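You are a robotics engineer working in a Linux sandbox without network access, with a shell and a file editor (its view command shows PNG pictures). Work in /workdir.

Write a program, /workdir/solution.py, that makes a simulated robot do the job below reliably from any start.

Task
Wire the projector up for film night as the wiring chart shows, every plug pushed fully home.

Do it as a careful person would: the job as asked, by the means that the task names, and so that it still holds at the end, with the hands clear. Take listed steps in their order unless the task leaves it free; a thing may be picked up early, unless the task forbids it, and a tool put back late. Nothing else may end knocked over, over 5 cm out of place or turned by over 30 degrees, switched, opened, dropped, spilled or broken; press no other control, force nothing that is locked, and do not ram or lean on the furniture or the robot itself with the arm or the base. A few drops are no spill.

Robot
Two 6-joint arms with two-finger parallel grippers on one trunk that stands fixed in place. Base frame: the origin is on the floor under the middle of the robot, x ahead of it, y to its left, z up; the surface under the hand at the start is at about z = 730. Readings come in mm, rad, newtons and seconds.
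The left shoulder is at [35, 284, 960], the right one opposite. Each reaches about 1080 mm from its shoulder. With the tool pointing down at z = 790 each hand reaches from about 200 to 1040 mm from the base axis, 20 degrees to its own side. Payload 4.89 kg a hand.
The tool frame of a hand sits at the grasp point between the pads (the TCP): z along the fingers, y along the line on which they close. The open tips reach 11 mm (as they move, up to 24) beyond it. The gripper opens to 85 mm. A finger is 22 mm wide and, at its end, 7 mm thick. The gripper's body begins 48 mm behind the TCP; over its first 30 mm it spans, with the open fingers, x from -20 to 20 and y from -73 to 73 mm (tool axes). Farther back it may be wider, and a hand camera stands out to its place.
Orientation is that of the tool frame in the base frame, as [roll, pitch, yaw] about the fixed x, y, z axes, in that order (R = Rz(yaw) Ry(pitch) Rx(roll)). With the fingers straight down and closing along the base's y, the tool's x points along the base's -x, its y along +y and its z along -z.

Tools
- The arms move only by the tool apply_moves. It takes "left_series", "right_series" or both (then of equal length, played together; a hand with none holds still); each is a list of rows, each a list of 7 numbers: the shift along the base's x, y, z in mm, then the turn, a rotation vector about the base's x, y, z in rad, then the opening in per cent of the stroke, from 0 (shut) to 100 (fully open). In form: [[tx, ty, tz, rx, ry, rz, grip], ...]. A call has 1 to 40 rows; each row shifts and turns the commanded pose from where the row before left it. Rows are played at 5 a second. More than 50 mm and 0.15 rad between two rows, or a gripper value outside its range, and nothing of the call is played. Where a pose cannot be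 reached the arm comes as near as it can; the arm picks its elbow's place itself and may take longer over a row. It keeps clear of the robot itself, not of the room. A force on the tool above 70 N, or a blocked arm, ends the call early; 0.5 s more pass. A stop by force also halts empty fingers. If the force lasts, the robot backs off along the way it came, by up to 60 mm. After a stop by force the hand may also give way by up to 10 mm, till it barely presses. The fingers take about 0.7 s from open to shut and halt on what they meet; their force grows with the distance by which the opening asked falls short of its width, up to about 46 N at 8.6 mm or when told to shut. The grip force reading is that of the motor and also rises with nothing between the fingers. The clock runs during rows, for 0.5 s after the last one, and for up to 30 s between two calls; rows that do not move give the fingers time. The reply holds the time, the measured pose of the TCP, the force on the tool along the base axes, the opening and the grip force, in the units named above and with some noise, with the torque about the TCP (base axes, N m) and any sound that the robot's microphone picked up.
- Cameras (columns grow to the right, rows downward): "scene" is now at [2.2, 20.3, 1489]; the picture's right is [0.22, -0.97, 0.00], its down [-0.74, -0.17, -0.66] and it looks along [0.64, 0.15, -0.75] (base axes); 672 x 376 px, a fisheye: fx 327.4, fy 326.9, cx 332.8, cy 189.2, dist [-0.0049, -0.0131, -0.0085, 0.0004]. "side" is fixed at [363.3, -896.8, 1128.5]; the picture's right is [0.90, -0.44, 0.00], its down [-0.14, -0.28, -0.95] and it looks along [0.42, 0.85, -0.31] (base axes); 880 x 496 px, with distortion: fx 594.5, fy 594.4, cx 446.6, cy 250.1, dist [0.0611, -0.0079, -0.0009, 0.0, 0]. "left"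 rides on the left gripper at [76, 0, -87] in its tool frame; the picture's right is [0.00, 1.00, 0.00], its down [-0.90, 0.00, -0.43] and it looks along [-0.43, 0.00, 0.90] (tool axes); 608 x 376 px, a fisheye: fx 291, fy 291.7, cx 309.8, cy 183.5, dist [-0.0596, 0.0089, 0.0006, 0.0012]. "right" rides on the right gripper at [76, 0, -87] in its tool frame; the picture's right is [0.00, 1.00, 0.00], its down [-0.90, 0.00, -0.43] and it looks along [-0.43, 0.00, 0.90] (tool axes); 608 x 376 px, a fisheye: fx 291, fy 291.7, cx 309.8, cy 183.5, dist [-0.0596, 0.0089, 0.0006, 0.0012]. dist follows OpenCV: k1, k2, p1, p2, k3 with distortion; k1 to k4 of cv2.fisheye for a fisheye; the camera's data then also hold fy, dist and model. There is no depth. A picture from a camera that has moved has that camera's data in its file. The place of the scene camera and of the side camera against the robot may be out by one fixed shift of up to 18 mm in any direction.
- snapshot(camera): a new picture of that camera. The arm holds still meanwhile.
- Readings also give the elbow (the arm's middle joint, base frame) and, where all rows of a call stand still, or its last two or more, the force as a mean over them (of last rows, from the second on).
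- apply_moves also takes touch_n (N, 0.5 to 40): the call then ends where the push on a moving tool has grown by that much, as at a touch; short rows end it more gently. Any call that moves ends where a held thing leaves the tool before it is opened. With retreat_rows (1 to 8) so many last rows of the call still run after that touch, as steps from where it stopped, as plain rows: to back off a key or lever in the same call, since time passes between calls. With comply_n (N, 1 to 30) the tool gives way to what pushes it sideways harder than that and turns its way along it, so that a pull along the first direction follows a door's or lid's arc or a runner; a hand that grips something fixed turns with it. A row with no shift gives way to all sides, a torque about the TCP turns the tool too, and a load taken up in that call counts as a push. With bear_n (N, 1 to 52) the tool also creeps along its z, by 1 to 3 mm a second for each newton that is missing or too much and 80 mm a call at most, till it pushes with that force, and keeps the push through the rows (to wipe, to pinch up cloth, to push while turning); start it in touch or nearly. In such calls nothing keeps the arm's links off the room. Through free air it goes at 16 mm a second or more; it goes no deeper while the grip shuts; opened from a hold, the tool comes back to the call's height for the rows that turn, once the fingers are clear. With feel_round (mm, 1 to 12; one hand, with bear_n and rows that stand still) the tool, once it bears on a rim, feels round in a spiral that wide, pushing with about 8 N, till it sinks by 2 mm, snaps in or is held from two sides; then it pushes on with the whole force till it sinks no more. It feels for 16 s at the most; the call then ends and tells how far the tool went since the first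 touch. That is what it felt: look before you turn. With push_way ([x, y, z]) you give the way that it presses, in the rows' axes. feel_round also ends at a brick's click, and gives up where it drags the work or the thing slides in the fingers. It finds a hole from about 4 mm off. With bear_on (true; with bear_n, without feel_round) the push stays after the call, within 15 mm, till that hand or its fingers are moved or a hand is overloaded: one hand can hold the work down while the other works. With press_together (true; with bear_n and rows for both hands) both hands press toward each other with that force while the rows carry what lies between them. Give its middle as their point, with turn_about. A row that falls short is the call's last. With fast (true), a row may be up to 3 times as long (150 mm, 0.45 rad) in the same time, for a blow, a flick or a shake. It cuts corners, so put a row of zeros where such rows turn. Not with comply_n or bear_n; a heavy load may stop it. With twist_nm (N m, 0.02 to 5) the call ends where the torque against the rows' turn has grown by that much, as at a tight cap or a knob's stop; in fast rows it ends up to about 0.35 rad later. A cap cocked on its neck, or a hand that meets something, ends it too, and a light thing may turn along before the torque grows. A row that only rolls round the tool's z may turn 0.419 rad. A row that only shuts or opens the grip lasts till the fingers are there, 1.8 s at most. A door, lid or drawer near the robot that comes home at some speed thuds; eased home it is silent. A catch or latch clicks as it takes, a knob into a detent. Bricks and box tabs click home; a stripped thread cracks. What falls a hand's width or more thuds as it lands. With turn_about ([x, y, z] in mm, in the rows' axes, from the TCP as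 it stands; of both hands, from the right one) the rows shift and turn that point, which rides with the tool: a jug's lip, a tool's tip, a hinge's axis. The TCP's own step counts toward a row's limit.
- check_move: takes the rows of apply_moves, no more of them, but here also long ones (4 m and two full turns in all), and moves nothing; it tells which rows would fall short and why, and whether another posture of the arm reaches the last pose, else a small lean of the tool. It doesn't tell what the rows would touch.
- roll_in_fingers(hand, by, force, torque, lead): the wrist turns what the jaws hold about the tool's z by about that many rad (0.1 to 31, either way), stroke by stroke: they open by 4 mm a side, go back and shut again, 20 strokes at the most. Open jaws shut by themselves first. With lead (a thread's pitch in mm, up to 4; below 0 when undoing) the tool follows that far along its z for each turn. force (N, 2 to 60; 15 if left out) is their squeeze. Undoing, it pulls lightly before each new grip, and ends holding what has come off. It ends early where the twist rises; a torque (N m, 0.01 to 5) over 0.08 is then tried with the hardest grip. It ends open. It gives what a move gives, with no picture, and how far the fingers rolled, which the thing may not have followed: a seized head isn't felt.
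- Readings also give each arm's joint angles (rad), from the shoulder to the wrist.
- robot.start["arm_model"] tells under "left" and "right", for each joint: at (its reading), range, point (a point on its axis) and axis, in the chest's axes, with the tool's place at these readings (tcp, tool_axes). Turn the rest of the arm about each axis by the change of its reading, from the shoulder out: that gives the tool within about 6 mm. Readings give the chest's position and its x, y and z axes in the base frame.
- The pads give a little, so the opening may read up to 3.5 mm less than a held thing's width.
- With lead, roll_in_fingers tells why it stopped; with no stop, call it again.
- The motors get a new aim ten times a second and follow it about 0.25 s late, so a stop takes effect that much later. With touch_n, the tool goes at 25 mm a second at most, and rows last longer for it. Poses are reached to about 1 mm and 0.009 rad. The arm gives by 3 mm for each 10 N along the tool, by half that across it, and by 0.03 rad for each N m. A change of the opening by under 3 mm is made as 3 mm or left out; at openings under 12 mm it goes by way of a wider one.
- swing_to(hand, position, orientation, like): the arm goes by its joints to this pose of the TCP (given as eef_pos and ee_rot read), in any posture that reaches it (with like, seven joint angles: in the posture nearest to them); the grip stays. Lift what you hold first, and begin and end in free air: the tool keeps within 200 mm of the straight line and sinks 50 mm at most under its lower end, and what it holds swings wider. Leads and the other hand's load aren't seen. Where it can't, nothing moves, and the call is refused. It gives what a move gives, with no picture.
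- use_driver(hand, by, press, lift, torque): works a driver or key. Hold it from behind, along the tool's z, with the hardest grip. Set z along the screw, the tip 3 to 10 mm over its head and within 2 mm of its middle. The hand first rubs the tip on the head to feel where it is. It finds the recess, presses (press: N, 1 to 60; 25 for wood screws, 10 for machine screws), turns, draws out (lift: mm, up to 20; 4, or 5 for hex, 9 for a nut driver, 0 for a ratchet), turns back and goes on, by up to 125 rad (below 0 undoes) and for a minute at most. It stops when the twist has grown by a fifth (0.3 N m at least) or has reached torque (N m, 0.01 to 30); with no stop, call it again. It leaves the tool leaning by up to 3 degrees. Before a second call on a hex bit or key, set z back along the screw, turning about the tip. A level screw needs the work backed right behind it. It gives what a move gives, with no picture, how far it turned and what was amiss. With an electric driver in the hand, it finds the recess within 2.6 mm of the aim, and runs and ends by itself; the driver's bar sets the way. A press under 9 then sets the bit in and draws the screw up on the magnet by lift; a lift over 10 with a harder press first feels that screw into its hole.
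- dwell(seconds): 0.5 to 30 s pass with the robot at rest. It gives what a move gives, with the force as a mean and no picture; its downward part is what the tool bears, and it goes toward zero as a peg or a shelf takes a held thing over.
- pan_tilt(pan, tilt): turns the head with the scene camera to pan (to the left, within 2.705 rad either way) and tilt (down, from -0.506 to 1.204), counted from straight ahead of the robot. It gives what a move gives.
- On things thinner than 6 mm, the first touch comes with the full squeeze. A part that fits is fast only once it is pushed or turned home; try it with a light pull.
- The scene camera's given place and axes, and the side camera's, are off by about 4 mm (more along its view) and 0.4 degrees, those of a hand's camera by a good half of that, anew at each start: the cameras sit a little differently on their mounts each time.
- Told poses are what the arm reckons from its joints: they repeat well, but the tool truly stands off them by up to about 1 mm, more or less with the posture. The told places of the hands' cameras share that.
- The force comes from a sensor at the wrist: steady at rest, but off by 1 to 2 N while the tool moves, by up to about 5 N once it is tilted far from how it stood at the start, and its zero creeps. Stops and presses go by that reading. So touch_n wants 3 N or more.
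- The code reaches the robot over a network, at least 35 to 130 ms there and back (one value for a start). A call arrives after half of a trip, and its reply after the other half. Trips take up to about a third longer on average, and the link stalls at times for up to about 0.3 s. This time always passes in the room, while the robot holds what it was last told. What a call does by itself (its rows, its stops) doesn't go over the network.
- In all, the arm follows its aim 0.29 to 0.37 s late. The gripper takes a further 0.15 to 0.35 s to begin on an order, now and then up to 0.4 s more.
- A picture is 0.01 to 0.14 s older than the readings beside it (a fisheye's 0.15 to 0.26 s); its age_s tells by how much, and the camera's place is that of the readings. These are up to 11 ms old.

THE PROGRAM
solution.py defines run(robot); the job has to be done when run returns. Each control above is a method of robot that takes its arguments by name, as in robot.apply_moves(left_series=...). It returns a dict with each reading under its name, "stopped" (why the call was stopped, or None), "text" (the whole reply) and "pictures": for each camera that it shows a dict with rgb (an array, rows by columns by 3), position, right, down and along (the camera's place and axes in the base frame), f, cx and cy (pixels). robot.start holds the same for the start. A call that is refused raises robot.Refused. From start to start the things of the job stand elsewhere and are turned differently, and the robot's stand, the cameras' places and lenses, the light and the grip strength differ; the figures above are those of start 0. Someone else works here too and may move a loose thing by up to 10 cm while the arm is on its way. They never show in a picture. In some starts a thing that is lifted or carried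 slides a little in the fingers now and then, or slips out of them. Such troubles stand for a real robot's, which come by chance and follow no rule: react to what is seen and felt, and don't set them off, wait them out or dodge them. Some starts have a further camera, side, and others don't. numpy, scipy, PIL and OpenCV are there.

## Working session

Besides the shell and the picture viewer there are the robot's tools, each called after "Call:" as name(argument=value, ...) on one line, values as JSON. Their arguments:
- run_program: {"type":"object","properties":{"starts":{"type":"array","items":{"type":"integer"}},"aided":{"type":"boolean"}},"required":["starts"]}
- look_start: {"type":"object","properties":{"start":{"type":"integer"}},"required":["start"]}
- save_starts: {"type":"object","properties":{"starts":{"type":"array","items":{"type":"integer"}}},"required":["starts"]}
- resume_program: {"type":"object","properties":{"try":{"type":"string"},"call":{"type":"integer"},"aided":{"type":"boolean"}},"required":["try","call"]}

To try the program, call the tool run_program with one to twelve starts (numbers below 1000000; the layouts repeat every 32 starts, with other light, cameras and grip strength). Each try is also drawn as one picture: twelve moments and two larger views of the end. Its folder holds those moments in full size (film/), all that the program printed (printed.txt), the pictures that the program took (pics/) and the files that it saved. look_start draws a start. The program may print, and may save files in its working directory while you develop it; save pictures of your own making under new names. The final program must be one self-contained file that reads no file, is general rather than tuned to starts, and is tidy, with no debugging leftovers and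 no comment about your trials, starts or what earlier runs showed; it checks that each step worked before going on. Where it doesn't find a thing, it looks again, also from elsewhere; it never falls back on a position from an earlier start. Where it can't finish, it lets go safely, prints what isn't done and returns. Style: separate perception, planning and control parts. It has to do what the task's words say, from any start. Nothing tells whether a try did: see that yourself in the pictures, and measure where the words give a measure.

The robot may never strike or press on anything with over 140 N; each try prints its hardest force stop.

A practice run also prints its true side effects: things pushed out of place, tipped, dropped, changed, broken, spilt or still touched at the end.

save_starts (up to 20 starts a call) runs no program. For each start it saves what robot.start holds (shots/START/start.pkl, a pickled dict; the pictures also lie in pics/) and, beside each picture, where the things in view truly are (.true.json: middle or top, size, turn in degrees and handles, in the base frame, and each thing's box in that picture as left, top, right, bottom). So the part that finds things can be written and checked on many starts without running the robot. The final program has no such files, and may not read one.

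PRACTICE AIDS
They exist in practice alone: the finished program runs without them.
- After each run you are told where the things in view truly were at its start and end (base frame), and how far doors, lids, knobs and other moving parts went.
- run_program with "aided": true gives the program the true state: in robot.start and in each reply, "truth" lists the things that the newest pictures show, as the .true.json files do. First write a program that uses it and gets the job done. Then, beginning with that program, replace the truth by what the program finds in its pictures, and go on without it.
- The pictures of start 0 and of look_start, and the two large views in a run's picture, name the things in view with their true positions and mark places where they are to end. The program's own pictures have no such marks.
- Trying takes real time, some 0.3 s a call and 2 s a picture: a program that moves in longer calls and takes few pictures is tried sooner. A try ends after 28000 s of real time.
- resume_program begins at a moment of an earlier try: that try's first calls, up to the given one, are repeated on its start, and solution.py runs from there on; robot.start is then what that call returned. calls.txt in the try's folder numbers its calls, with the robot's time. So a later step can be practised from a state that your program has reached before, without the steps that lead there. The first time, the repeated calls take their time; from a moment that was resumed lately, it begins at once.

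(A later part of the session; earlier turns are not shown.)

```bash
cd /workdir; cat parts/50_reach.py parts/60_grasps.py parts/70_control.py
```

```text
# =============================================================================
# Planning: where the hands can go
# =============================================================================

class Reach:
    """How much stretch an arm has left at a pose, from the robot's own arm model."""

    def __init__(self, start, name):
        model = start["arm_model"][name]
        points = np.array(model["point"]) + start["chest position"]
        normal, wrist_axis = np.array(model["axis"][1]), np.array(model["axis"][5])
        tcp, along = np.array(model["tcp"]) + start["chest position"], np.array(model["tool_axes"][2])

        def in_plane(link):
            return np.linalg.norm(link - (link @ normal) * normal)

        self.pivot = points[0]
        self.length = in_plane(points[3] - points[1]) + in_plane(points[4] - points[3])
        self.wrist_link = abs((points[6] - points[5]) @ wrist_axis)
        self.tool_length = abs((tcp - points[5]) @ along)
        self.offset = (tcp - self.tool_length * along - self.pivot) @ normal

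    def spare(self, pose):
        along = pose.axes[:, 2]
        wrist = pose.place - self.tool_length * along - self.pivot
        swing = heading_of(wrist) - np.arcsin(np.clip(self.offset / np.hypot(*wrist[:2]), -1, 1))
        if abs(pose.heading - swing) > 2.8:
            return -np.inf
        link = np.cross(along, -rightward(swing))
        wrist = wrist - self.wrist_link * link / np.linalg.norm(link)
        return self.length - np.hypot(wrist @ ahead(swing), wrist[2])


def viewpoint(target, heading, lean, distance, above_axis=0.0):
    """The pose whose camera sees the target at that distance, so far ahead of its axis."""
    slope = lean + CAMERA_TILT + above_axis
    camera = target - distance * (np.sin(slope) * ahead(heading) - np.cos(slope) * UP)
    return Pose(camera - tool_axes(heading, lean) @ CAMERA_IN_TOOL, heading, lean)


# =============================================================================
# Planning: room for the gripper, grasps and paths
# =============================================================================

SPARE_REACH = 12.0
TRAVEL_Z = 950.0
HOVER = 80.0


@lru_cache(maxsize=None)
def gripper_hull(opening):
    """Points on the gripper's and its camera's outside, in the tool frame."""
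    spread = opening / 2
    sections = np.array([(FINGER_REACH, 11, spread + 7.5), (0, 11, spread + 9), (-10, 16, spread + 15),
                         (-24, 20, spread + 32), (-48, 20, 0.45 * spread + 54), (-66, 20, 0.22 * spread + 64),
                         (-78, 20, 0.22 * spread + 64), (-90, 38, 45), (-150, 40, 42), (-200, 48, 48)])
    points = []
    for z in np.r_[FINGER_REACH:-90:-6, -90:-200:-12]:
        x, y = (np.interp(-z, -sections[:, 0], sections[:, k]) for k in (1, 2))
        corner = 0.75 if z < -85 else 1.0
        points += [(x * i, y * j, z) if 0 in (i, j) else (corner * x * i, corner * y * j, z)
                   for i in (-1, 0, 1) for j in (-1, 0, 1)]
    points += [(x, y, z) for x in (50, 75, 100) for y in (-24, 0, 24) for z in (-115, -72)]
    return np.array(points, float)


def room_at(pose, opening, boxes, load=()):
    """How far the gripper, with the points of its load, stays from the boxes."""
    points = pose.place + np.vstack([gripper_hull(round(opening)), *load]) @ pose.axes.T
    return min(box.distance(points).min() for box in boxes)


def room_along(poses, opening, boxes, load=()):
    return min(room_at(start.toward(end, part), opening, boxes, load)
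               for start, end in zip(poses, poses[1:]) for part in np.linspace(0.04, 1, 25))


def path_between(start, goal, opening, boxes, load=()):
    """Poses that lead to the goal: straight if there is room, else farther out or higher up."""
    def raised(pose, z, back):
        return pose.shifted(np.array([-back, 0.0, max(0.0, z - pose.place[2])]))

    paths = [[goal]] + [[raised(start, z, back), raised(goal, z, back), goal]
                        for z, back in ((0, 40), (870, 0), (870, 50), (TRAVEL_Z, 0))]
    enough = min(12.0, room_at(start, opening, boxes, load) - 1, room_at(goal, opening, boxes, load) - 1)
    return next((path for path in paths if room_along([start] + path, opening, boxes, load) >= enough), paths[-1])


@dataclass(frozen=True)
class Grasp:
    """A pinch at a spot of a plug or of its lead, with the fingertips so high above the table."""
    hand: str
    plug: Plug
    pose: Pose
    opening: float
    height: float
    style: tuple
    cost: float

    @property
    def hover(self):
        return self.pose.shifted(HOVER * UP)

    @property
    def for_plugging(self):
        return self.style[0] == "straight"


def pinch_pose(spot, heading, lean, height=0.0):
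    """The pose whose pads close on the spot, with their lowest corner so high above the table."""
    rise = max(spot[2] - TABLE_Z - height, 1.5)
    slope = max(np.tan(lean), 1e-3)
    middle = (min(rise / slope, FINGER_WIDTH * np.cos(lean)) - rise * slope) / 2
    corner = np.array([*spot[:2], TABLE_Z + height]) - middle * ahead(heading)
    return Pose(corner - tool_axes(heading, lean) @ [FINGER_WIDTH / 2, 0, FINGER_REACH], heading, lean)


def straight_pinch(plug, lean):
    return pinch_pose(plug.point(-3.0), plug.heading, lean)


class Clutter:
    """The places on the table that other things than a given plug and its own stretch of lead cover."""

    def __init__(self, maps, plug):
        own = cKDTree([point[:2] for point in [plug.point(x) for x in range(-28, 30, 3)] + list(plug.lead)])
        places = [np.zeros((1, 2))]
        for table in maps:
            for colour in PLUGS:
                covered = table.covered(colour)
                if len(covered) and colour in (plug.colour, "black"):
                    margin = plug.shape.width / 2 + (5.0 if colour == plug.colour else 2.0)
                    covered = covered[own.query(covered)[0] > margin]
                places.append(covered)
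        self.places = np.vstack(places)
        self.tree = cKDTree(self.places)

    def count(self, spot, heading, half_length, half_width):
        near = self.places[self.tree.query_ball_point(spot[:2], np.hypot(half_length, half_width))]
        local = (near - spot[:2]) @ turned(heading)[:2, :2]
        return int(np.all(np.abs(local) < [half_length, half_width], axis=1).sum())

    def room_round(self, plug):
        return self.tree.query([plug.point(x)[:2] for x in range(-30, 25, 9)])[0].min()


class GraspPlanner:
    """Chooses how to take a plug: straight for plugging in, or anyhow to lay it down elsewhere."""

    PLUGGING_LEANS = np.radians([15.0, 25.0])

    def __init__(self, reaches, boxes):
        self.reaches, self.boxes = reaches, boxes

    def fits(self, hand, pose, opening, room=5.0):
        above = pose.shifted(HOVER * UP)
        return (min(self.reaches[hand].spare(pose), self.reaches[hand].spare(above)) > SPARE_REACH
                and all(room_at(pose.toward(above, part), opening, self.boxes) > room for part in (0, 0.3, 0.6)))

    def ways_to_plug(self, seat):
        """The hands and leans with which a plug can be pushed into its seat."""
        return [(hand, lean) for lean in self.PLUGGING_LEANS for hand in HANDS
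                if self.reaches[hand].spare(self.plugging_pose(seat, lean)) > SPARE_REACH + 8]

    @staticmethod
    def plugging_pose(seat, lean):
        lying = replace(seat, middle=np.array([*seat.middle[:2], TABLE_Z + seat.shape.height / 2]))
        return straight_pinch(lying, lean).shifted(seat.middle - lying.middle)

    def straight_grasps(self, plug, seat, clutter):
        opening = plug.shape.width + 10.0
        crowded = clutter.count(plug.point(-3.0), plug.heading, 14.0, opening / 2 + FINGER_THICKNESS + 1.5) > 4
        for hand, lean in self.ways_to_plug(seat):
            pose = straight_pinch(plug, lean)
            if self.fits(hand, pose, opening):
                spare = self.reaches[hand].spare(self.plugging_pose(seat, lean))
                cost = 4 * (lean - self.PLUGGING_LEANS[0]) - min(spare, 100) / 400 + 9 * crowded
                yield Grasp(hand, plug, pose, opening, 0.0, ("straight", hand, lean), cost)

    def shifting_grasps(self, plug, clutter):
        spots = [(plug.middle, plug.heading, plug.shape.width, 0.0)]
        for k in range(2, len(plug.lead) - 1, 3):
            spot = np.array([*plug.lead[k][:2], TABLE_Z + LEAD_WIDTH / 2])
            spots.append((spot, heading_of(plug.lead[k - 1] - plug.lead[k + 1]), LEAD_WIDTH, 6.0 * k - BOOT_END))
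        for spot, heading, width, back in spots:
            covered = clutter.count(spot, heading, 14.0, width / 2 - 1) > 4
            for skew, lean in ((0, 5), (0, 15), (180, 5), (25, 20), (-25, 20), (45, 30), (-45, 30)):
                turn = np.radians(skew)
                opening = width / abs(np.cos(turn)) + FINGER_WIDTH * abs(np.tan(turn)) + 10.0
                crowded = clutter.count(spot, heading + turn, 14.0, opening / 2 + FINGER_THICKNESS + 1.5) > 4
                high = crowded and lean <= 5 and not back
                height = LEAD_WIDTH + 0.3 if high else 0.0
                pose = pinch_pose(spot, wrapped(heading + turn), np.radians(0 if high else lean), height)
                cost = (2 + (1 + back / 100 if back else 0) + abs(np.sin(turn)) + 0.3 * (skew == 180)
                        + 5 * covered + (0.8 if high else 5 * crowded))
                for hand in HANDS:
                    if self.fits(hand, pose, opening, room=4.0):
                        comfort = min(self.reaches[hand].spare(pose), 150) / 600
                        yield Grasp(hand, plug, pose, opening, height, ("shift", back, skew), cost - comfort)

    def best_grasp(self, plug, seat, clutter, failures):
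        """The cheapest grasp; those in a style that has failed cost more."""
        def priced(grasps):
            return [replace(g, cost=g.cost + 1.5 * failures[plug.colour, g.style]) for g in grasps]

        grasps = priced(self.straight_grasps(plug, seat, clutter))
        if min((g.cost for g in grasps), default=np.inf) > 2:
            grasps += priced(self.shifting_grasps(plug, clutter))
        return min(grasps, key=lambda g: g.cost, default=None)

    def resting_pose(self, hand, holding, plug, seat, clutter, other_end):
        """Where the hand, which holds the plug at the given pose, can lay it down free to be taken straight."""
        options = []
        for shift in grid(np.zeros(3), ahead(0.0), rightward(0.0), 340, 460, 20.0).reshape(-1, 3):
            middle = np.array([*plug.middle[:2], TABLE_Z + plug.shape.height / 2]) + shift
            if middle[0] < TABLE_EDGE_X + 50:
                continue
            stretch = 0.0 if other_end is None else (np.linalg.norm(middle - other_end)
                                                     - np.linalg.norm(plug.middle - other_end))
            for turn in np.radians([0, -30, 30, -60, 60, -90, 90]):
                lying = replace(plug, middle=middle, heading=wrapped(plug.heading + turn))
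                cost = (np.linalg.norm(shift) / 100 + 0.8 * abs(turn) + max(0.0, stretch) / 10
                        + 2 * max(0.0, abs(lying.heading) - 1.8))
                options.append((cost, turn, lying))
        best = None
        ways = self.ways_to_plug(seat)
        for cost, turn, lying in sorted(options, key=lambda option: option[0]):
            if best and cost > best[0]:
                break
            cost += max(0.0, lying.shape.width / 2 + 26 - clutter.room_round(lying)) / 4
            if best and cost > best[0]:
                continue
            place = lying.middle + turned(turn) @ (holding.place - plug.middle)
            pose = Pose(np.array([*place[:2], holding.place[2]]), holding.heading + turn, holding.lean)
            if (any(self.fits(taker, straight_pinch(lying, lean), 30, room=25.0) for taker, lean in ways)
                    and self.fits(hand, pose, 40, room=8.0)):
                best = cost, pose
        return best[1] if best else None

# =============================================================================
# Control
# =============================================================================

class Hand:
    """One arm with its gripper and camera. It keeps track of the pose that the arm was told."""

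    def __init__(self, body, name):
        self.body, self.name = body, name
        self.side = 1 if name == "left" else -1
        self.mount = np.zeros(6)
        self.asked_opening = FULL_OPENING
        self.forget_aim()

    def _reading(self, name):
        return self.body.reading[f"{self.name}_{name}"]

    @property
    def place(self):
        return np.array(self._reading("eef_pos"), float)

    @property
    def axes(self):
        return Rotation.from_euler("xyz", self._reading("ee_rot")).as_matrix()

    @property
    def force(self):
        return np.array(self._reading("contact_force"), float)

    @property
    def opening(self):
        return float(self._reading("grip_width"))

    @property
    def aim(self):
        return pose_of(self.aim_place, self.aim_axes)

    def forget_aim(self):
        self.aim_place, self.aim_axes = self.place, self.axes

    def still_row(self):
        return [0.0] * 6 + [float(np.clip(100 * self.asked_opening / FULL_OPENING, 0, 100))]

    def rows_through(self, poses, step):
        """Rows that lead through the poses; the aim moves on to the last one."""
        rows = []
        for goal in poses:
            start = self.aim
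            turn = abs(goal.heading - start.heading) + abs(goal.lean - start.lean)
            count = max(1, int(np.ceil(max(np.linalg.norm(goal.place - start.place) / step,
                                           turn / min(0.12, step / 100)))))
            for k in range(1, count + 1):
                pose = start.toward(goal, k / count)
                twist = Rotation.from_matrix(pose.axes @ self.aim_axes.T).as_rotvec()
                rows.append([*map(float, pose.place - self.aim_place), *map(float, twist), self.still_row()[6]])
                self.aim_place, self.aim_axes = pose.place, pose.axes
        return rows

    def go(self, *poses, step=40.0, settle=0, **guards):
        """Moves through the poses; tells whether it got there unstopped."""
        return self.body.play({self: self.rows_through(poses, step)}, settle, **guards)

    def shift(self, shift, **options):
        return self.go(self.aim.shifted(shift), **options)

    def grip(self, opening):
        self.asked_opening = opening
        self.body.play({self: [self.still_row()]}, settle=2)

    def rest(self):
        self.body.play({self: []}, settle=3)

    def look(self):
        picture = self.body.robot.snapshot(camera=self.name)["pictures"][self.name]
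        return View(picture, self.opening, self.mount)

    def look_from(self, *poses, **options):
        self.go(*poses, settle=3, **options)
        return self.look()


class Body:
    """Plays the hands' rows and keeps the newest readings and the sounds."""

    def __init__(self, robot):
        self.robot, self.reading = robot, robot.start
        self.sounds = []
        self.hands = [Hand(self, name) for name in HANDS]

    def other(self, hand):
        return next(h for h in self.hands if h is not hand)

    def go(self, goals, settle=0):
        """Moves several hands at once, each through its poses."""
        return self.play({hand: hand.rows_through(poses, 40.0) for hand, poses in goals.items()}, settle)

    def play(self, rows, settle=0, **guards):
        length = max(map(len, rows.values())) + settle
        rows = {hand: series + [hand.still_row()] * (length - len(series)) for hand, series in rows.items()}
        for first in range(0, length, 40):
            series = {f"{hand.name}_series": part[first:first + 40] for hand, part in rows.items()}
            self.reading = self.robot.apply_moves(**series, **guards)
            self.sounds += [line for line in self.reading["text"].splitlines() if line.startswith("heard")]
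            if self.reading["stopped"]:
                for hand in rows:
                    hand.forget_aim()
                return False
        for hand in rows:
            if np.linalg.norm(hand.force) < 4.0:
                hand.aim_place = hand.aim_place + 0.25 * (hand.place - hand.aim_place)
        return True
```

```bash
cd /workdir; cat parts/80_job.py dev/harness.py dev/build.sh dev/lib.py dev/show.sh dev/trace.py; ls runs shots | head -100
```

```text
# =============================================================================
# The job
# =============================================================================

WIRING = {"red": (("POWER SUPPLY", "POWER"), ("PROJECTOR", "POWER")),
          "green": (("LOUDSPEAKER", "AUDIO"), ("PROJECTOR", "AUDIO")),
          "black": (("MEDIA PLAYER", "VIDEO"), ("PROJECTOR", "VIDEO 2")),
          "blue": (("MODEM", "LAN"), ("MEDIA PLAYER", "LAN"))}


def facing_ahead(x, y, z, lean_degrees=0.0):
    return Pose(np.array([x, y, z], float), 0.0, np.radians(lean_degrees))


class Job:

    def __init__(self, robot):
        self.body = Body(robot)
        self.hands = {hand.name: hand for hand in self.body.hands}
        self.reaches = {name: Reach(robot.start, name) for name in HANDS}
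        self.faces, self.wiring, self.seated = {}, WIRING, {}
        self.maps = []
        self.failures = Counter()

    # ---- what is known

    def seat(self, socket, colour):
        return self.faces[socket[0]].seated(socket[1], colour)

    def seated_plugs(self):
        return [self.seat(socket, colour) for socket, colour in self.seated.items()]

    def boxes(self):
        return [box for face in self.faces.values() for box in face.boxes()] + [p.box() for p in self.seated_plugs()]

    def planner(self):
        return GraspPlanner(self.reaches, self.boxes())

    def table_map(self, view, centre, radius, step):
        return TableMap(view, list(self.faces.values()), self.seated_plugs(), centre, radius, step)

    # ---- moving about

    @staticmethod
    def parking(hand):
        return facing_ahead(540, 600 * hand.side, 1000)

    def path(self, hand, goal, load=()):
        if not self.faces:
            return [goal]
        return path_between(hand.aim, goal, max(hand.opening, hand.asked_opening), self.boxes(), load)

    def bring(self, hand, goal, settle=3):
        """Moves the empty hand to the goal, and the other one out of its way."""
        other = self.body.other(hand)
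        paths = {other: self.path(other, self.parking(other)), hand: self.path(hand, goal)}
        return self.body.go(paths, settle)

    def within_reach(self, hand, pose):
        while self.reaches[hand.name].spare(pose) < SPARE_REACH + 5:
            pose = pose.shifted(np.array([-7.0, 7.0 * hand.side, 0.0]))
        return pose

    def nearer_hand(self, place):
        return self.hands["left" if place[1] > 0 else "right"]

    # ---- looking

    def find_devices(self):
        left, right = self.hands.values()
        views = []
        for left_y, right_y in ((280, -150), (80, -370)):
            self.body.go({left: [facing_ahead(730, left_y, 920, 42)], right: [facing_ahead(730, right_y, 920, 42)]}, 3)
            views += [left.look(), right.look()]
        self.faces = find_faces(views, list(DEVICES))
        self.first_views = views

    def calibrate(self, hand):
        face, views = self.faces["PROJECTOR"], []
        for heading, lean, distance, aside in ((0, 45, 230, 0), (-38, 35, 230, -3), (-38, 5, 230, 0), (0, 0, 210, 0),
                                               (38, 5, 230, 0), (38, 35, 230, -3), (0, 30, 170, 8), (0, 15, 230, -15)):
            pose = viewpoint(face.point(-50 * hand.side, 10), face.heading + np.radians(heading),
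                             np.radians(lean), distance, np.radians(aside))
            self.bring(hand, self.within_reach(hand, pose))
            views.append(hand.look())
        fitted, mount = fit_face(views, face, with_mount=True)
        log(hand.name, fitted, mount[:3], np.degrees(mount[3:]))  # DEV
        hand.mount, self.faces["PROJECTOR"] = mount, fitted
        for view in self.first_views[hand.side < 0::2]:
            view.set_mount(mount)

    def survey(self):
        """Looks over the table; gives the loose plugs."""
        left, right = self.hands.values()
        middle = self.faces["PROJECTOR"].middle[1]
        poses = [facing_ahead(685, middle + aside, 957, 10) for aside in (345, 0, -360)]
        for hand in (left, right):
            hand.asked_opening = FULL_OPENING
        self.body.go({left: self.path(left, poses[0]), right: self.path(right, poses[2])}, 3)
        views = [left.look(), right.look()]
        hand = self.nearer_hand(poses[1].place)
        self.bring(hand, poses[1])
        views.append(hand.look())
        for name, face in self.faces.items():
            fitted, _ = fit_face(views, face)
            log('  refit', name, fitted and (fitted.middle - face.middle, round(np.degrees(fitted.heading - face.heading), 1), round(fitted.score, 2)))  # DEV
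        self.maps = [self.table_map(view, np.array([780.0, view.place[1]]), 310, 1.25) for view in views]
        plugs = []
        for colour, sockets in self.wiring.items():
            missing = sum(socket not in self.seated for socket in sockets)
            plugs += distinct([plug for table in self.maps for plug in table.plugs(colour)])[:missing]
        log('survey', [(p.colour, p.middle[:2], round(np.degrees(p.heading)), round(p.score, 2)) for p in plugs])  # DEV
        return plugs

    # ---- choosing

    def socket_for(self, plug, plugs):
        free = [socket for socket in self.wiring[plug.colour] if socket not in self.seated]
        free.sort(key=lambda socket: self.seat(socket, plug.colour).middle[1])
        twins = [other for other in plugs if other.colour == plug.colour and other is not plug]
        on_left = plug.middle[1] > twins[0].middle[1] if twins else plug.heading > 0
        return free[-1] if on_left else free[0]

    def other_end(self, plug, plugs):
        ends = [other for other in plugs + self.seated_plugs() if other.colour == plug.colour and other is not plug]
        return ends[0].middle if ends else None

    def next_grasp(self, plugs):
        planner, options = self.planner(), []
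        for plug in plugs:
            socket = self.socket_for(plug, plugs)
            grasp = planner.best_grasp(plug, self.seat(socket, plug.colour), Clutter(self.maps, plug), self.failures)
            log('  option', plug.colour, plug.middle[:2], socket, grasp and (grasp.hand, grasp.style, round(grasp.cost, 2)))  # DEV
            if grasp:
                gap = min(box.distance(plug.middle) for box in self.boxes())
                urgency = 10 * (gap < 70) + 1.0 * (plug.colour in self.seated.values()) + plug.middle[0] / 300
                options.append((grasp.cost - urgency, grasp, socket))
        return min(options, key=lambda option: option[0])[1:] if options else (None, None)

    # ---- taking a plug

    def confirm(self, grasp, socket):
        """Looks at the plug from close by, till the grasp that is best for it starts from there."""
        for _ in range(3):
            hand, plug = self.hands[grasp.hand], grasp.plug
            hand.asked_opening = grasp.opening
            self.bring(hand, grasp.hover)
            table = self.table_map(hand.look(), plug.middle, 170, 0.8)
            near = [p for p in table.plugs(plug.colour) if np.linalg.norm(p.middle - plug.middle) < 40]
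            log('  close', [(p.middle[:2], round(np.degrees(p.heading)), round(p.score, 2)) for p in near], true_plug(self, plug))  # DEV
            if not near:
                return None
            better = self.planner().best_grasp(near[0], self.seat(socket, plug.colour), Clutter([table], near[0]),
                                               self.failures)
            if better is None:
                return None
            log('  grasp', better.hand, better.style, round(better.cost, 2), better.height)  # DEV
            if better.hand == grasp.hand and np.linalg.norm(better.pose.place - grasp.pose.place) < 40:
                return better
            grasp = better
        return None

    def take(self, grasp):
        hand = self.hands[grasp.hand]
        hand.asked_opening = grasp.opening
        hand.go(grasp.hover)
        hand.go(grasp.pose.shifted(16 * UP), step=20, settle=2)
        if grasp.height:
            hand.go(grasp.pose, step=1.5, touch_n=4)
        else:
            hand.go(grasp.pose.shifted(4 * UP), step=2.5, touch_n=4) and hand.go(grasp.pose.shifted(-3 * UP), step=0.8, touch_n=4)
            log('  touched', round(hand.place[2] - grasp.pose.place[2], 2), hand.force)  # DEV
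            hand.forget_aim()
            hand.shift(0.7 * UP, settle=2)
        hand.grip(0.0)
        log('  gripped', hand.opening, hand.place - grasp.pose.place)  # DEV
        return hand.opening > 2.0

    def lay_down(self, hand, holding, plug, seat, clutter, other_end):
        pose = self.planner().resting_pose(hand.name, holding, plug, seat, clutter, other_end) or holding
        log('  rest', pose.place, round(np.degrees(pose.heading)))  # DEV
        hand.go(hand.aim.shifted(30 * UP), step=10)
        hand.go(*self.path(hand, pose.shifted(30 * UP)), step=15)
        hand.go(pose.shifted(1.0 * UP), step=3, touch_n=4)
        self.let_go(hand)

    def let_go(self, hand):
        hand.grip(hand.opening + 12)
        hand.shift(-50 * hand.axes[:, 2], step=12)

    # ---- plugging in

    def measure_socket(self, hand, socket, load):
        face, views = self.faces[socket[0]], []
        for aside in (40 * hand.side, -40 * hand.side):
            place = face.socket(socket[1]) - 75 * ahead(face.heading) + 75 * UP + aside * rightward(face.heading)
            pose = self.within_reach(hand, Pose(place, face.heading, np.radians(40)))
            hand.go(*self.path(hand, pose, load), step=15, settle=3)
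            views.append(hand.look())
        fitted, _ = fit_face(views, face)
        log('  socket', fitted and (fitted.socket(socket[1]), fitted.middle - face.middle, round(np.degrees(fitted.heading), 1), round(fitted.score, 2)))  # DEV
        if fitted:
            self.faces[socket[0]] = fitted

    def plug_in(self, hand, grasp, socket):
        plug = grasp.plug
        held = hand.axes.T @ (plug.middle - hand.place) * [1, 0, 1]
        lean = pose_of(hand.place, hand.axes).lean
        load = [held + hand.axes.T @ plug.axes[:, 0] * x for x in (0, 15, 15 + plug.shape.pin)]
        hand.look()
        hand.go(hand.aim.shifted(35 * UP), step=10)
        self.measure_socket(hand, socket, load)
        face = self.faces[socket[0]]
        into = ahead(face.heading)

        def at(left, right=0.0, up=0.0):
            seat = face.seated(socket[1], plug.colour, left)
            middle = np.array([*seat.middle[:2], TABLE_Z + SOCKET_HEIGHT]) + right * rightward(face.heading) + up * UP
            return Pose(middle - tool_axes(face.heading, lean) @ held, face.heading, lean)

        def state():
            off = (hand.place + hand.axes @ held - face.seated(socket[1], plug.colour).middle) @ turned(face.heading)
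            off[2] += face.middle[2] - TABLE_Z - SOCKET_HEIGHT
            return off, hand.force @ turned(face.heading)

        pin = plug.shape.pin
        hand.look_from(at(80), step=15)
        if hand.opening < 5:
            return False
        hand.look_from(at(pin + 8), step=15)
        self.body.sounds.clear()
        for right, up in [(0, 0)] + [(r * np.sin(a), r * np.cos(a)) for r in (1.6, 3.2) for a in np.arange(6) * np.pi / 3]:
            hand.go(at(pin + 4, right, up), settle=2)
            hand.go(at(pin + 4, right, up), settle=2)
            zero = state()[1]
            log('  TRY', plug.colour, socket, hand.name, round(right, 1), round(up, 1))  # DEV
            for k in range(30):
                hand.shift(1.0 * into, settle=2)
                off, force = state()
                force = force - zero
                log('    in', off + [pin, 0, 0], force, self.body.sounds)  # DEV
                if self.body.sounds or force[0] < -50 or off[0] > 3 or (force[0] < -11 and off[0] + pin < 2.5):
                    break
            if off[0] + pin >= 2.5:
                break
        else:
            return False
        hand.look()
        hand.shift(force[0] * 0.15 * into, settle=2)
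        log('  RESULT', plug.colour, socket, hand.name, *state(), self.body.sounds)  # DEV
        self.let_go(hand)
        hand.look_from(hand.aim.shifted(30 * UP))
        return True

    def run(self):
        self.find_devices()
        for hand in self.hands.values():
            self.calibrate(hand)
        for name, face in self.faces.items():
            if name != "PROJECTOR":
                self.faces[name] = fit_face(self.first_views, face)[0] or face
        for _ in range(18):
            if len(self.seated) == 8:
                break
            plugs = self.survey()
            grasp, socket = self.next_grasp(plugs)
            if grasp is None:
                break
            log('CHOSEN', grasp.plug.colour, socket, grasp.hand, grasp.style)  # DEV
            other_end = self.other_end(grasp.plug, plugs)
            clutter = Clutter(self.maps, grasp.plug)
            confirmed = self.confirm(grasp, socket)
            self.failures[grasp.plug.colour, (confirmed or grasp).style] += 1
            if not confirmed:
                continue
            grasp = confirmed
            hand, seat = self.hands[grasp.hand], self.seat(socket, grasp.plug.colour)
            if not self.take(grasp):
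                self.let_go(hand)
            elif not grasp.for_plugging or abs(hand.opening - grasp.plug.shape.width) > 1.5:
                self.lay_down(hand, grasp.pose, grasp.plug, seat, clutter, other_end)
            elif self.plug_in(hand, grasp, socket):
                self.seated[socket] = grasp.plug.colour
                self.failures.clear()
            else:
                hand.shift(-60 * ahead(seat.heading), step=10)
                self.lay_down(hand, grasp.pose, grasp.plug, seat, clutter, other_end)
        self.survey()
        self.body.go({hand: self.path(hand, self.parking(hand)) for hand in self.hands.values()})
        print("seated", len(self.seated))


def run(robot):
    Job(robot).run()

# ---- development harness
import pickle as _pk, time as _time
_LOG=open('log.txt','w')
def log(*a): print(*a,file=_LOG,flush=True)
np.set_printoptions(suppress=True,precision=2,linewidth=200)
_VIEWS=[]
class _Spy:
    def __init__(s,r): s._r=r; s.start=r.start; s.Refused=r.Refused; s.n=0; s.truth=r.start.get('truth')
    def __getattr__(s,name):
        def call(**kw):
            s.n+=1
            r=getattr(s._r,name)(**kw)
            s.truth=r.get('truth',s.truth)
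            if name=='apply_moves':
                for h in HANDS:
                    if h+'_series' in kw:
                        extra=[l[:110] for l in r['text'].split('\n') if not l.startswith(('left','right','clock','chest','head'))]
                        p=pose_of(np.array(r[h+'_eef_pos']),Rotation.from_euler('xyz',r[h+'_ee_rot']).as_matrix())
                        log(f"#{s.n} t{r['clock']} {h[0]} n{len(kw[h+'_series'])}",r[h+'_eef_pos'],'h%.1f l%.1f'%(np.degrees(p.heading),np.degrees(p.lean)),'F',r[h+'_contact_force'],'w',r[h+'_grip_width'],{k:v for k,v in kw.items() if 'series' not in k and k not in('push_way','turn_about')} or '',extra or '')
            elif name=='snapshot': log(f'#{s.n} snap',kw['camera'],'view',len(_VIEWS))
            return r
        return call
_look=Hand.look
def _look2(self):
    pic=self.body.robot.snapshot(camera=self.name)["pictures"][self.name]
    k=len(_VIEWS); _VIEWS.append(1)
    d={a:b for a,b in pic.items() if a!='rgb'}
    _pk.dump(dict(pic=d,png=cv2.imencode('.png',pic['rgb'])[1],opening=self.opening,mount=self.mount,hand=self.name,place=self.place,axes=self.axes,truth=self.body.robot.truth),open(f'v{k:03d}.pkl','wb'))
    return View(pic,self.opening,self.mount)
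Hand.look=_look2
_run=run
def run(robot):
    _run(_Spy(robot))
def true_plug(job,plug):
    out=[]
    for t in job.body.robot.truth or []:
        if t['name']==plug.colour+' plug':
            h=np.radians(t['yaw']+90); m=np.array(t['centre'])-ahead(h)*(max(t['size'])/2-25)
            if np.linalg.norm(m-plug.middle)<60: out.append(('TRUE',m,round(np.degrees(wrapped(h))),t['tilt']))
    return out
#!/bin/bash
# dev build: with harness; "final": without the DEV lines
cd /workdir
if [ "$1" = final ]; then cat parts/*.py | grep -v '# DEV' > solution.py
else cat parts/*.py $1 dev/harness.py > solution.py; fi
python -m py_compile solution.py && wc -l solution.py
import glob, json, cv2, numpy as np, sys, os, pickle
src=''.join(open(f).read() for f in sorted(glob.glob('/workdir/parts/*.py')))
open('/tmp/sol_mod.py','w').write(src)
sys.path.insert(0,'/tmp'); sys.path.insert(0,'/workdir/dev')
from sol_mod import *
from mont import mont
np.set_printoptions(suppress=True,precision=2,linewidth=170)
def load(f,opening=85,mount=np.zeros(6)):
    f=f[:-4] if f.endswith('.png') else f
    d=json.load(open(f+'.json')); d['rgb']=cv2.imread(f+'.png')[:,:,::-1]
    return View(d,opening,mount)
def view(run,k,mount=None):
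    d=pickle.load(open(glob.glob(f'/workdir/runs/{run}*/v{k:03d}.pkl')[0] if not os.path.isdir(f'/workdir/runs/{run}') else f'/workdir/runs/{run}/v{k:03d}.pkl','rb'))
    pic=dict(d['pic'],rgb=cv2.imdecode(d['png'],1))
    v=View(pic,d['opening'],d['mount'] if mount is None else mount); v.d=d
    return v
def bgr(a): return np.clip(a,0,255).astype(np.uint8)[...,::-1] if a.ndim==3 else np.clip(a,0,255).astype(np.uint8)
import re
def faces_of(run):
    F={}
    for l in open(f'/workdir/runs/{run}/log.txt'):
        m=re.search(r"name='([A-Z ]+)', middle=array\(\[([^\]]*)\]\), heading=np.float64\(([^)]*)\)",l)
        if m: F[m[1]]=Face(m[1],np.array([float(x) for x in m[2].split(',')]),float(m[3]))
    return F
def true_plugs(truth):
    out=[]
    for t in truth or []:
        if t['name'].endswith(' plug'):
            h=np.radians(t['yaw']+90); out.append(Plug(t['name'].split()[0],np.array(t['centre'])-ahead(h)*(max(t['size'])/2-25),wrapped(h)))
    return out
def draw_map(M,plugs=(),scale=1.5,shares=False):
    im=bgr(M.view.sample(M.view.rgb,M.points)[0]).copy()
    if shares:
        S=M.shares; im=bgr(255*np.dstack([S['red']+S['black'],S['green']+S['black'],S['blue']+S['black']])).copy()
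    im[~M.seen]=(im[~M.seen]*0.5+np.array([60,0,60])).astype(np.uint8)
    im=cv2.resize(im,None,fx=scale,fy=scale,interpolation=cv2.INTER_LINEAR)
    px=lambda p: tuple(int(round((a+.5)*scale-.5)) for a in ((p[:2]-M.low)/M.step)[::-1])
    for p in plugs:
        cv2.arrowedLine(im,px(p.middle),px(p.point(25)),(0,255,255),1,cv2.LINE_AA,tipLength=.3)
        for q in M.lead_from(p,120): cv2.circle(im,px(q),1,(255,255,0),-1)
    im=im[::-1,::-1].copy()
    for p in plugs:
        x,y=px(p.middle); cv2.putText(im,f'{p.score:.2f}',(im.shape[1]-x-12,im.shape[0]-y-14),0,0.4,(255,0,255),1)
    return im
#!/bin/bash
# show.sh run pattern
grep -E "$2" /workdir/runs/$1/log.txt | sed -E 's/np.float(64|32)//g; s/array//g; s/ +/ /g; s/0\.2617993877991494/15/g; s/0\.4363323129985824/25/g; s/[()]//g' | tr -d "'" | cut -c1-${3:-170}
import sys,re
for run in sys.argv[1:]:
    cur=None
    for l in open(f'/workdir/runs/{run}/log.txt'):
        if l.startswith('  TRY'): cur=run[4:]+' '+re.sub(r"[()',]",'',l[6:].strip())+': '
        elif l.startswith('    in') and cur:
            n=[float(x) for x in re.findall(r'-?\d+\.?\d*',l.split("['")[0])]
            if n[0]>-1 and (abs(n[3])>1.5 or 'snap' in l): cur+=f"{n[0]:.1f}:{-n[3]:.0f}{'*' if 'snap' in l else ''} "
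        elif l.startswith('  RESULT') and cur: print(cur); cur=None
runs:
003_start0
004_start0
005_start0
006_start0
007_start0
008_start1
008_start11
008_start19
008_start21
008_start23
008_start26
008_start28
008_start3
008_start30
008_start31
008_start5
008_start8
009_start0
009_start11
009_start14
009_start2
009_start20
009_start31
009_start4
009_start6

shots:
0
1
10
11
12
13
14
15
16
17
18
19
2
20
21
22
23
24
25
26
27
28
29
3
30
31
4
5
6
7
8
9
```

```bash
cd /workdir; ls runs/009_start4 | head -30; ls runs/009_start4/film; cat runs/009_start4/printed.txt | head; python dev/trace.py 009_start0 009_start2 009_start4 009_start6 009_start11 009_start14 009_start20 009_start31; ls shots/0 shots/0/pics; cat shots/0/pics/*scene.true.json | head -c 2500
```

```text
calls.txt
film
film.png
log.txt
pics
printed.txt
solution.py
v000.pkl
v001.pkl
v002.pkl
v003.pkl
v004.pkl
v005.pkl
v006.pkl
v007.pkl
v008.pkl
v009.pkl
v010.pkl
v011.pkl
v012.pkl
v013.pkl
v014.pkl
v015.pkl
v016.pkl
v017.pkl
v018.pkl
v019.pkl
v020.pkl
v021.pkl
v022.pkl
00_0s.png
01_46s.png
02_80s.png
03_108s.png
04_150s.png
05_187s.png
06_266s.png
07_332s.png
08_464s.png
09_578s.png
10_755s.png
11_810s.png
seated 5
start0 black MEDIA PLAYER VIDEO right 0 0: 1.9:2 2.8:5 3.3:6 3.5:8 4.3:9 4.5:11 5.1:12 5.2:14 6.2:15 6.2:18 6.2:21 10.1:13* 
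start0 black PROJECTOR VIDEO 2 right 0 0: 0.6:2 1.0:3 1.8:5 2.1:7 2.7:10 2.8:11 3.9:11 4.3:13 4.9:14 4.9:17 6.4:16 6.9:17 10.4:8* 
start2 red PROJECTOR POWER left 0 0: 2.8:2 3.6:4 4.4:4 4.7:5 5.4:7 5.9:8 6.1:9 7.9:8 8.8:8 9.8:8* 
start2 red POWER SUPPLY POWER left 0 0: 2.2:2 3.2:3 3.6:5 4.1:7 4.5:9 4.8:10 5.6:11 5.8:13 6.6:16 6.8:18 6.9:20 7.0:21 10.6:16* 
start2 black MEDIA PLAYER VIDEO right 0 0: 4.6:2 4.8:3 5.4:5 5.9:7 6.6:11 6.6:12 6.9:14 7.6:14 7.8:17 8.9:18 8.9:19 9.0:24 9.0:24 12.7:19* 
start2 green PROJECTOR AUDIO right 0 0: 5.5:2 6.8:2 6.8:3 8.1:4 9.0:4 9.5:6 10.4:7 10.9:9 11.2:9 12.4:10 13.8:10 14.3:10* 
start2 green LOUDSPEAKER AUDIO left 0 0: 4.8:2 5.3:2 6.1:3 7.6:3 7.9:3 8.8:6 9.1:7 9.2:8 9.8:9 10.9:12 10.9:12 11.9:13 12.9:12 14.3:12* 
start2 blue MODEM LAN right 0 0: 6.1:2 6.3:3 6.9:5 9.3:3 9.3:3 10.1:6 10.3:8 10.9:9 11.9:11 12.0:14 12.0:14 14.0:14 14.1:18 14.5:20 14.5:20 14.6:26 15.0:28* 
start4 red PROJECTOR POWER left 0 0: 2.6:2 3.8:3 3.8:3 4.8:7 4.8:10 5.6:11 5.6:11 5.6:16 7.2:15 7.2:16 9.0:14 9.0:17 11.6:13 11.6:18 13.6:14 
start4 black MEDIA PLAYER VIDEO right 0 0: 4.3:2 4.4:3 4.8:4 5.7:7 6.0:8 7.0:10 7.4:12 7.3:13 7.9:14 8.0:17 11.3:11* 
start4 black PROJECTOR VIDEO 2 right 0 0: 3.2:2 3.4:3 4.2:5 4.2:6 4.6:8 5.7:10 6.0:12 6.0:13 7.2:14 9.6:10 9.7:14 11.0:12* 
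start4 red POWER SUPPLY POWER left 0 0: 3.8:3 3.9:7 3.8:10 3.9:14 3.8:17 3.9:20 3.8:23 3.8:23 4.3:25 4.8:26 5.4:27 6.4:29 7.1:29 7.5:29 8.8:30 8.8:30 10.4:30 11.3:30 12.1:31 12.6:31 13.5:31 
start4 green LOUDSPEAKER AUDIO left 0 0: 4.2:3 5.5:3 6.2:4 6.7:5 7.0:6 9.4:3 9.9:5 9.8:6 10.7:8 11.0:10 11.4:12 11.6:13 12.2:14 14.7:12 15.2:11* 
start6 black MEDIA PLAYER VIDEO right 0 0: 5.7:2 6.7:5 6.9:7 7.6:7 8.1:9 8.2:9 9.0:11 9.4:12 11.7:10* 
start6 green LOUDSPEAKER AUDIO left 0 0: 3.3:2 4.0:4 4.4:5 5.0:8 6.7:5 7.3:5 7.3:10 7.5:13 7.6:13 7.9:15 9.7:15 10.2:15 11.8:15 11.8:15 13.1:16 13.1:19 13.0:22 13.6:23 13.7:25 13.7:27 14.8:28 15.9:28 17.2:28 
start11 black MEDIA PLAYER VIDEO right 0 0: 5.2:3 6.0:4 6.3:6 6.5:7 7.3:8 7.9:9 8.9:12 10.8:9 10.8:11 12.4:10* 
start14 red POWER SUPPLY POWER left 0 0: 2.8:2 3.9:3 4.3:4 5.3:6 5.8:6 6.0:7 6.8:8 7.8:8 9.0:8 10.0:8* 
start14 black MEDIA PLAYER VIDEO right 0 0: 5.4:2 6.0:3 6.7:4 7.0:6 7.6:8 7.8:9 8.8:9 9.6:12 10.1:13 12.6:9 
start20 black MEDIA PLAYER VIDEO right 0 0: 4.1:3 4.8:5 5.2:7 5.9:10 6.0:12 6.7:12 6.8:14 7.9:14 8.0:17 8.0:21 11.5:12* 
start31 red PROJECTOR POWER left 0 0: 1.3:3 1.7:3 2.5:5 3.1:6 3.4:7 4.0:9 4.2:10 5.2:13 5.5:13 7.0:12 7.7:13 9.3:13* 
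start31 red POWER SUPPLY POWER left 0 0: 2.5:2 3.1:3 4.1:5 4.4:7 5.1:7 5.3:9 5.5:10 6.3:13 6.6:14 8.8:11 10.3:11* 
start31 black MEDIA PLAYER VIDEO right 0 0: 3.2:2 4.1:4 4.7:6 5.1:8 6.0:10 6.0:10 6.8:13 6.8:14 9.3:10 9.6:11 9.6:14 11.5:12* 
shots/0:
pics
start.pkl

shots/0/pics:
000_left.json
000_left.png
000_left.true.json
000_right.json
000_right.png
000_right.true.json
000_scene.json
000_scene.png
000_scene.true.json
000_side.json
000_side.png
000_side.true.json
{"time_s": 0.0, "things": [{"name": "red lead", "centre": [774.0, 122.0, 733.0], "corners": [[759.0, 304.0, 736.0], [759.0, 304.0, 736.0], [785.0, -59.0, 736.0], [785.0, -59.0, 736.0]], "top_z": 736.0, "box": [301, 154, 407, 168]}, {"name": "red plug", "centre": [758.0, 326.0, 736.0], "size": [12.0, 12.0, 50.0], "yaw": 4.0, "tilt": 90, "foot_top_z": [730.0, 742.0]}, {"name": "red plug", "centre": [786.0, -82.0, 736.0], "size": [12.0, 12.0, 50.0], "yaw": -176.0, "tilt": 90, "foot_top_z": [730.0, 742.0]}, {"name": "green lead", "centre": [763.0, -32.0, 733.0], "corners": [[725.0, 212.0, 735.0], [725.0, 212.0, 735.0], [797.0, -277.0, 735.0], [797.0, -277.0, 735.0]], "top_z": 736.0, "box": [324, 166, 470, 175]}, {"name": "green plug", "centre": [721.0, 237.0, 735.0], "size": [11.0, 11.0, 54.0], "yaw": 8.0, "tilt": 90, "foot_top_z": [730.0, 741.0]}, {"name": "green plug", "centre": [801.0, -301.0, 735.0], "size": [11.0, 11.0, 54.0], "yaw": -172.0, "tilt": 90, "foot_top_z": [730.0, 741.0]}, {"name": "black lead", "centre": [825.0, -268.0, 733.0], "corners": [[825.0, -46.0, 736.0], [825.0, -46.0, 736.0], [822.0, -490.0, 736.0], [822.0, -490.0, 736.0]], "top_z": 736.0, "box": [406, 158, 524, 181]}, {"name": "black plug", "centre": [825.0, -23.0, 736.0], "size": [21.0, 12.0, 49.0], "yaw": 0.0, "tilt": 90, "foot_top_z":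 [730.0, 742.0], "box": [390, 153, 406, 161]}, {"name": "black plug", "centre": [822.0, -512.0, 736.0], "size": [21.0, 12.0, 49.0], "yaw": 180.0, "tilt": 90, "foot_top_z": [730.0, 742.0], "box": [524, 178, 536, 185]}, {"name": "blue lead", "centre": [644.0, -184.0, 733.0], "corners": [[645.0, -2.0, 737.0], [645.0, -2.0, 737.0], [639.0, -366.0, 737.0], [639.0, -366.0, 737.0]], "top_z": 737.0, "box": [386, 195, 499, 218]}, {"name": "blue plug", "centre": [645.0, 23.0, 737.0], "size": [16.0, 14.0, 53.0], "yaw": -1.0, "tilt": 90, "foot_top_z": [730.0, 744.0], "box": [369, 191, 386, 198]}, {"name": "blue plug", "centre": [639.0, -390.0, 737.0], "size": [16.0, 14.0, 53.0], "yaw": 179.0, "tilt": 90, "foot_top_z": [730.0, 744.0], "box": [499, 214, 515, 221]}, {"name": "loudspeaker", "centre": [916.0, 280.0, 806.0], "size": [110.0, 159.0, 153.0], "yaw": -86.0, "tilt": 0, "foot_top_z": [730.0, 883.0], "box": [295, 85, 336, 143]}]}
```

View /workdir/start0/pics/000_side.png

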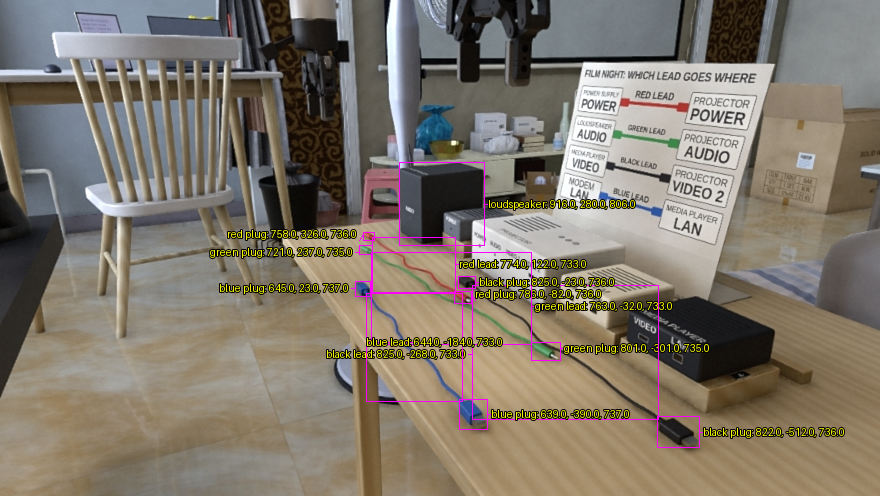

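View /workdir/runs/009_start31/film.png

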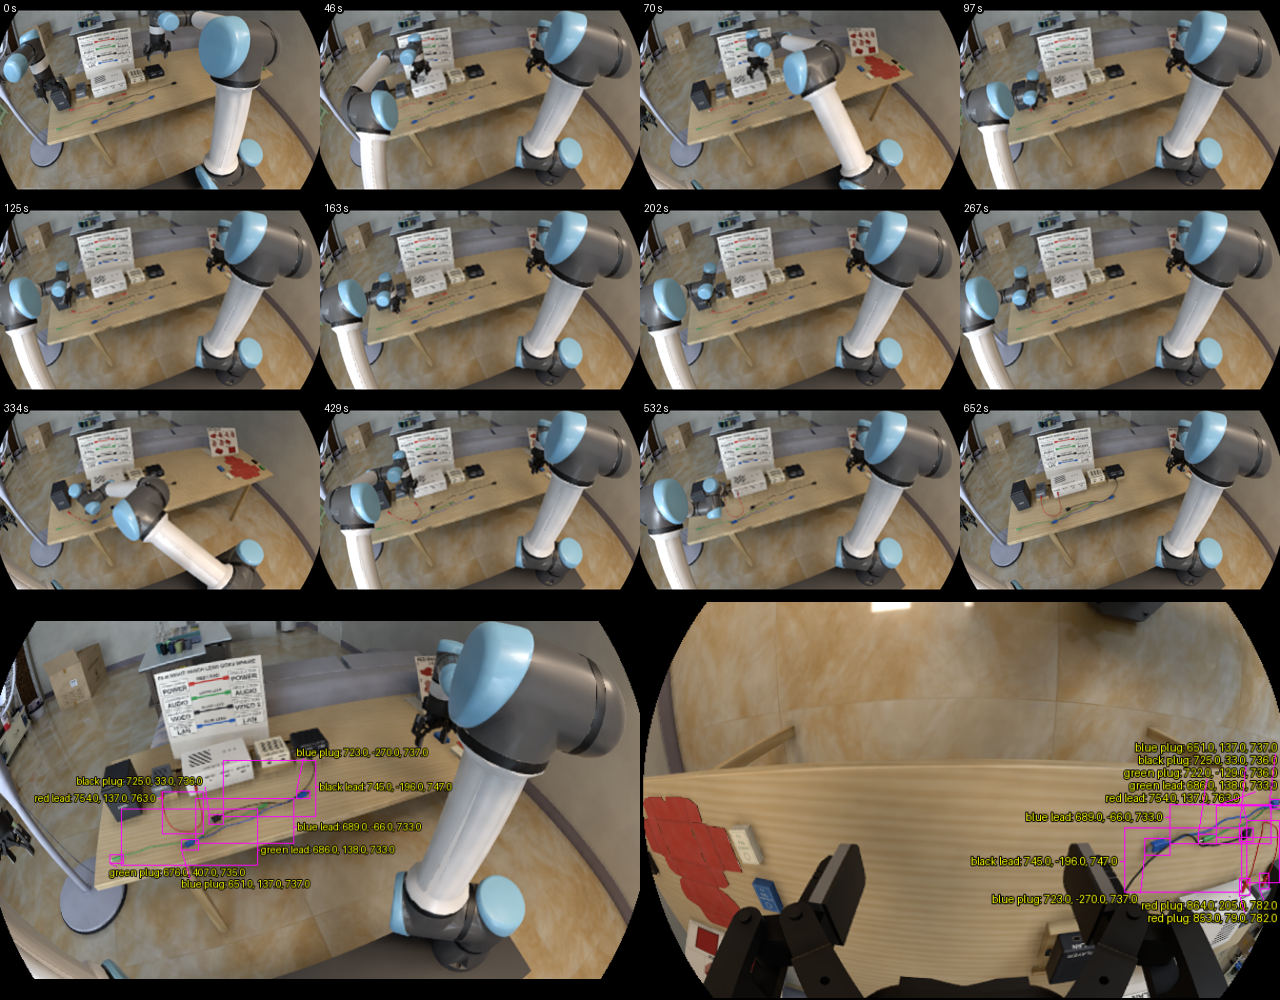

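```bash
cd /workdir; dev/show.sh 009_start31 'refit PROJ|CHOSEN|RESULT|gripped|rest |heard|stop' 190 | head -80
```

```text
 refit PROJECTOR [-0.56, 0. , 2.13], -0.2, 0.84
CHOSEN red POWER SUPPLY, POWER left shift, 0.0, -45
 gripped 2.7 [-1.04 -0.86 -1.21]
 rest [776.54 242.26 756.31] 65
 refit PROJECTOR [-0.49, 0.2 , 1.34], -0.1, 0.83
CHOSEN red POWER SUPPLY, POWER left straight, left, 15
 gripped 11.8 [-0.55 -0.3 -0.4 ]
 rest [794.55 284.4 758.3 ] 66
 refit PROJECTOR [-0.61, -0.01, 1.78], -0.0, 0.84
CHOSEN red POWER SUPPLY, POWER left straight, left, 15
#83 t162.6 l n9 [776.8, 243.9, 754.0] h66.1 l5.0 F [0.2, 0.0, 0.8] w 14.1 {touch_n: 4} [stopped in row 9 left hand: the force on the tool changed by as much as was asked; the commanded pose 
 gripped 3.0 [0.5 0.17 0.13]
 rest [776.5 243.53 754.87] 66
 refit PROJECTOR [-0.71, 0.14, 1.27], 0.1, 0.84
CHOSEN red POWER SUPPLY, POWER left straight, left, 15
 refit PROJECTOR [-0.46, 0. , 1.22], 0.1, 0.84
CHOSEN red POWER SUPPLY, POWER left straight, left, 25
 refit PROJECTOR [-0.76, -0.14, 1.81], -0.1, 0.84
CHOSEN red POWER SUPPLY, POWER left straight, left, 15
 refit PROJECTOR [-0.8 , -0.01, 1.36], 0.1, 0.84
CHOSEN red POWER SUPPLY, POWER left straight, left, 25
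 refit PROJECTOR [-0.65, -0.15, 1.24], 0.1, 0.84
CHOSEN red POWER SUPPLY, POWER left shift, 0.0, 25
 refit PROJECTOR [-0.82, 0.04, 1.59], -0.0, 0.84
CHOSEN red POWER SUPPLY, POWER left shift, 0.0, -25
 refit PROJECTOR [-0.67, -0.04, 1.45], -0.0, 0.84
CHOSEN red POWER SUPPLY, POWER left shift, 0.0, -45
 gripped 12.2 [-0.21 0.08 2.12]
 rest [785.91 283.62 756.28] 21
 refit PROJECTOR [-0.91, -0.33, 1.85], -0.1, 0.84
CHOSEN red PROJECTOR, POWER right shift, 0.0, 45
 gripped 11.8 [-0.78 0.41 0.62]
 rest [795.78 112.29 756.28] -23
 refit PROJECTOR [-0.81, -0.08, 1.84], -0.1, 0.84
CHOSEN red PROJECTOR, POWER right straight, right, 15
 refit PROJECTOR [-0.83, 0.04, 2.16], -0.0, 0.83
CHOSEN red PROJECTOR, POWER right straight, right, 25
 refit PROJECTOR [-0.6 , 0. , 1.35], 0.0, 0.84
CHOSEN red PROJECTOR, POWER right straight, right, 15
 refit PROJECTOR [-0.85, -0.19, 2.2 ], -0.1, 0.84
CHOSEN red PROJECTOR, POWER right straight, right, 25
 refit PROJECTOR [-0.37, -0.12, 1.61], -0.1, 0.83
CHOSEN red PROJECTOR, POWER left straight, left, 15
#235 t457.8 l n9 [798.7, 106.8, 754.6] h22.1 l14.8 F [0.9, 1.4, 0.9] w 22.0 {touch_n: 4} [stopped in row 9 left hand: the force on the tool changed by as much as was asked; the commanded pos
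 gripped 12.2 [ 0.75 0.59 -0.43]
#266 t497.1 l n3 [843.8, 78.4, 801.8] h0.8 l14.4 F [-12.3, 2.5, 0.5] w 12.2 [heard: snap]
 in [ 9.35 -0.42 0.15] [-12.57 1.93 0.2 ] [heard: snap]
 RESULT red PROJECTOR, POWER left [-0.67 -0.45 0.08] [-7.56 2.24 0. ] [heard: snap]
 refit PROJECTOR [1.01, 0.55, 4.37], -0.5, 0.73
CHOSEN red POWER SUPPLY, POWER left straight, left, 15
#283 t523.9 l n9 [784.5, 316.0, 754.5] h47.7 l15.1 F [1.1, 1.2, 0.8] w 22.4 {touch_n: 4} [stopped in row 9 left hand: the force on the tool changed by as much as was asked; the commanded pos
 gripped 12.2 [ 0.18 0.29 -0.23]
#314 t563.9 l n3 [854.1, 204.9, 802.0] h-0.4 l14.7 F [-10.8, 1.6, 2.4] w 12.2 [heard: snap]
 in [10.34 -0.28 0.14] [-11.01 0.89 2.7 ] [heard: snap]
 RESULT red POWER SUPPLY, POWER left [ 0.36 -0.2 -0.02] [-4.6 0.15 1.4 ] [heard: snap]
 refit PROJECTOR [0.63, 0.67, 4.17], -0.2, 0.77
CHOSEN black MEDIA PLAYER, VIDEO right straight, right, 15
#331 t589.7 r n9 [803.8, -471.7, 755.8] h-86.5 l14.8 F [0.4, 0.0, 0.8] w 30.8 {touch_n: 4} [stopped in row 9 right hand: the force on the tool changed by as much as was asked; the commanded 
 gripped 20.9 [0.34 0.14 0.77]
#364 t633.5 r n3 [856.6, -346.6, 803.3] h-0.8 l14.1 F [-12.3, 0.7, 0.2] w 20.9 [heard: snap]
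 in [11.49 0.39 0.4 ] [-12.4 0.24 0.7 ] [heard: snap]
 RESULT black MEDIA PLAYER, VIDEO right [2.53 0.44 0.26] [-3.72 1.55 -1. ] [heard: snap]
 refit PROJECTOR [0.84, 0.56, 4.25], -0.4, 0.73
```

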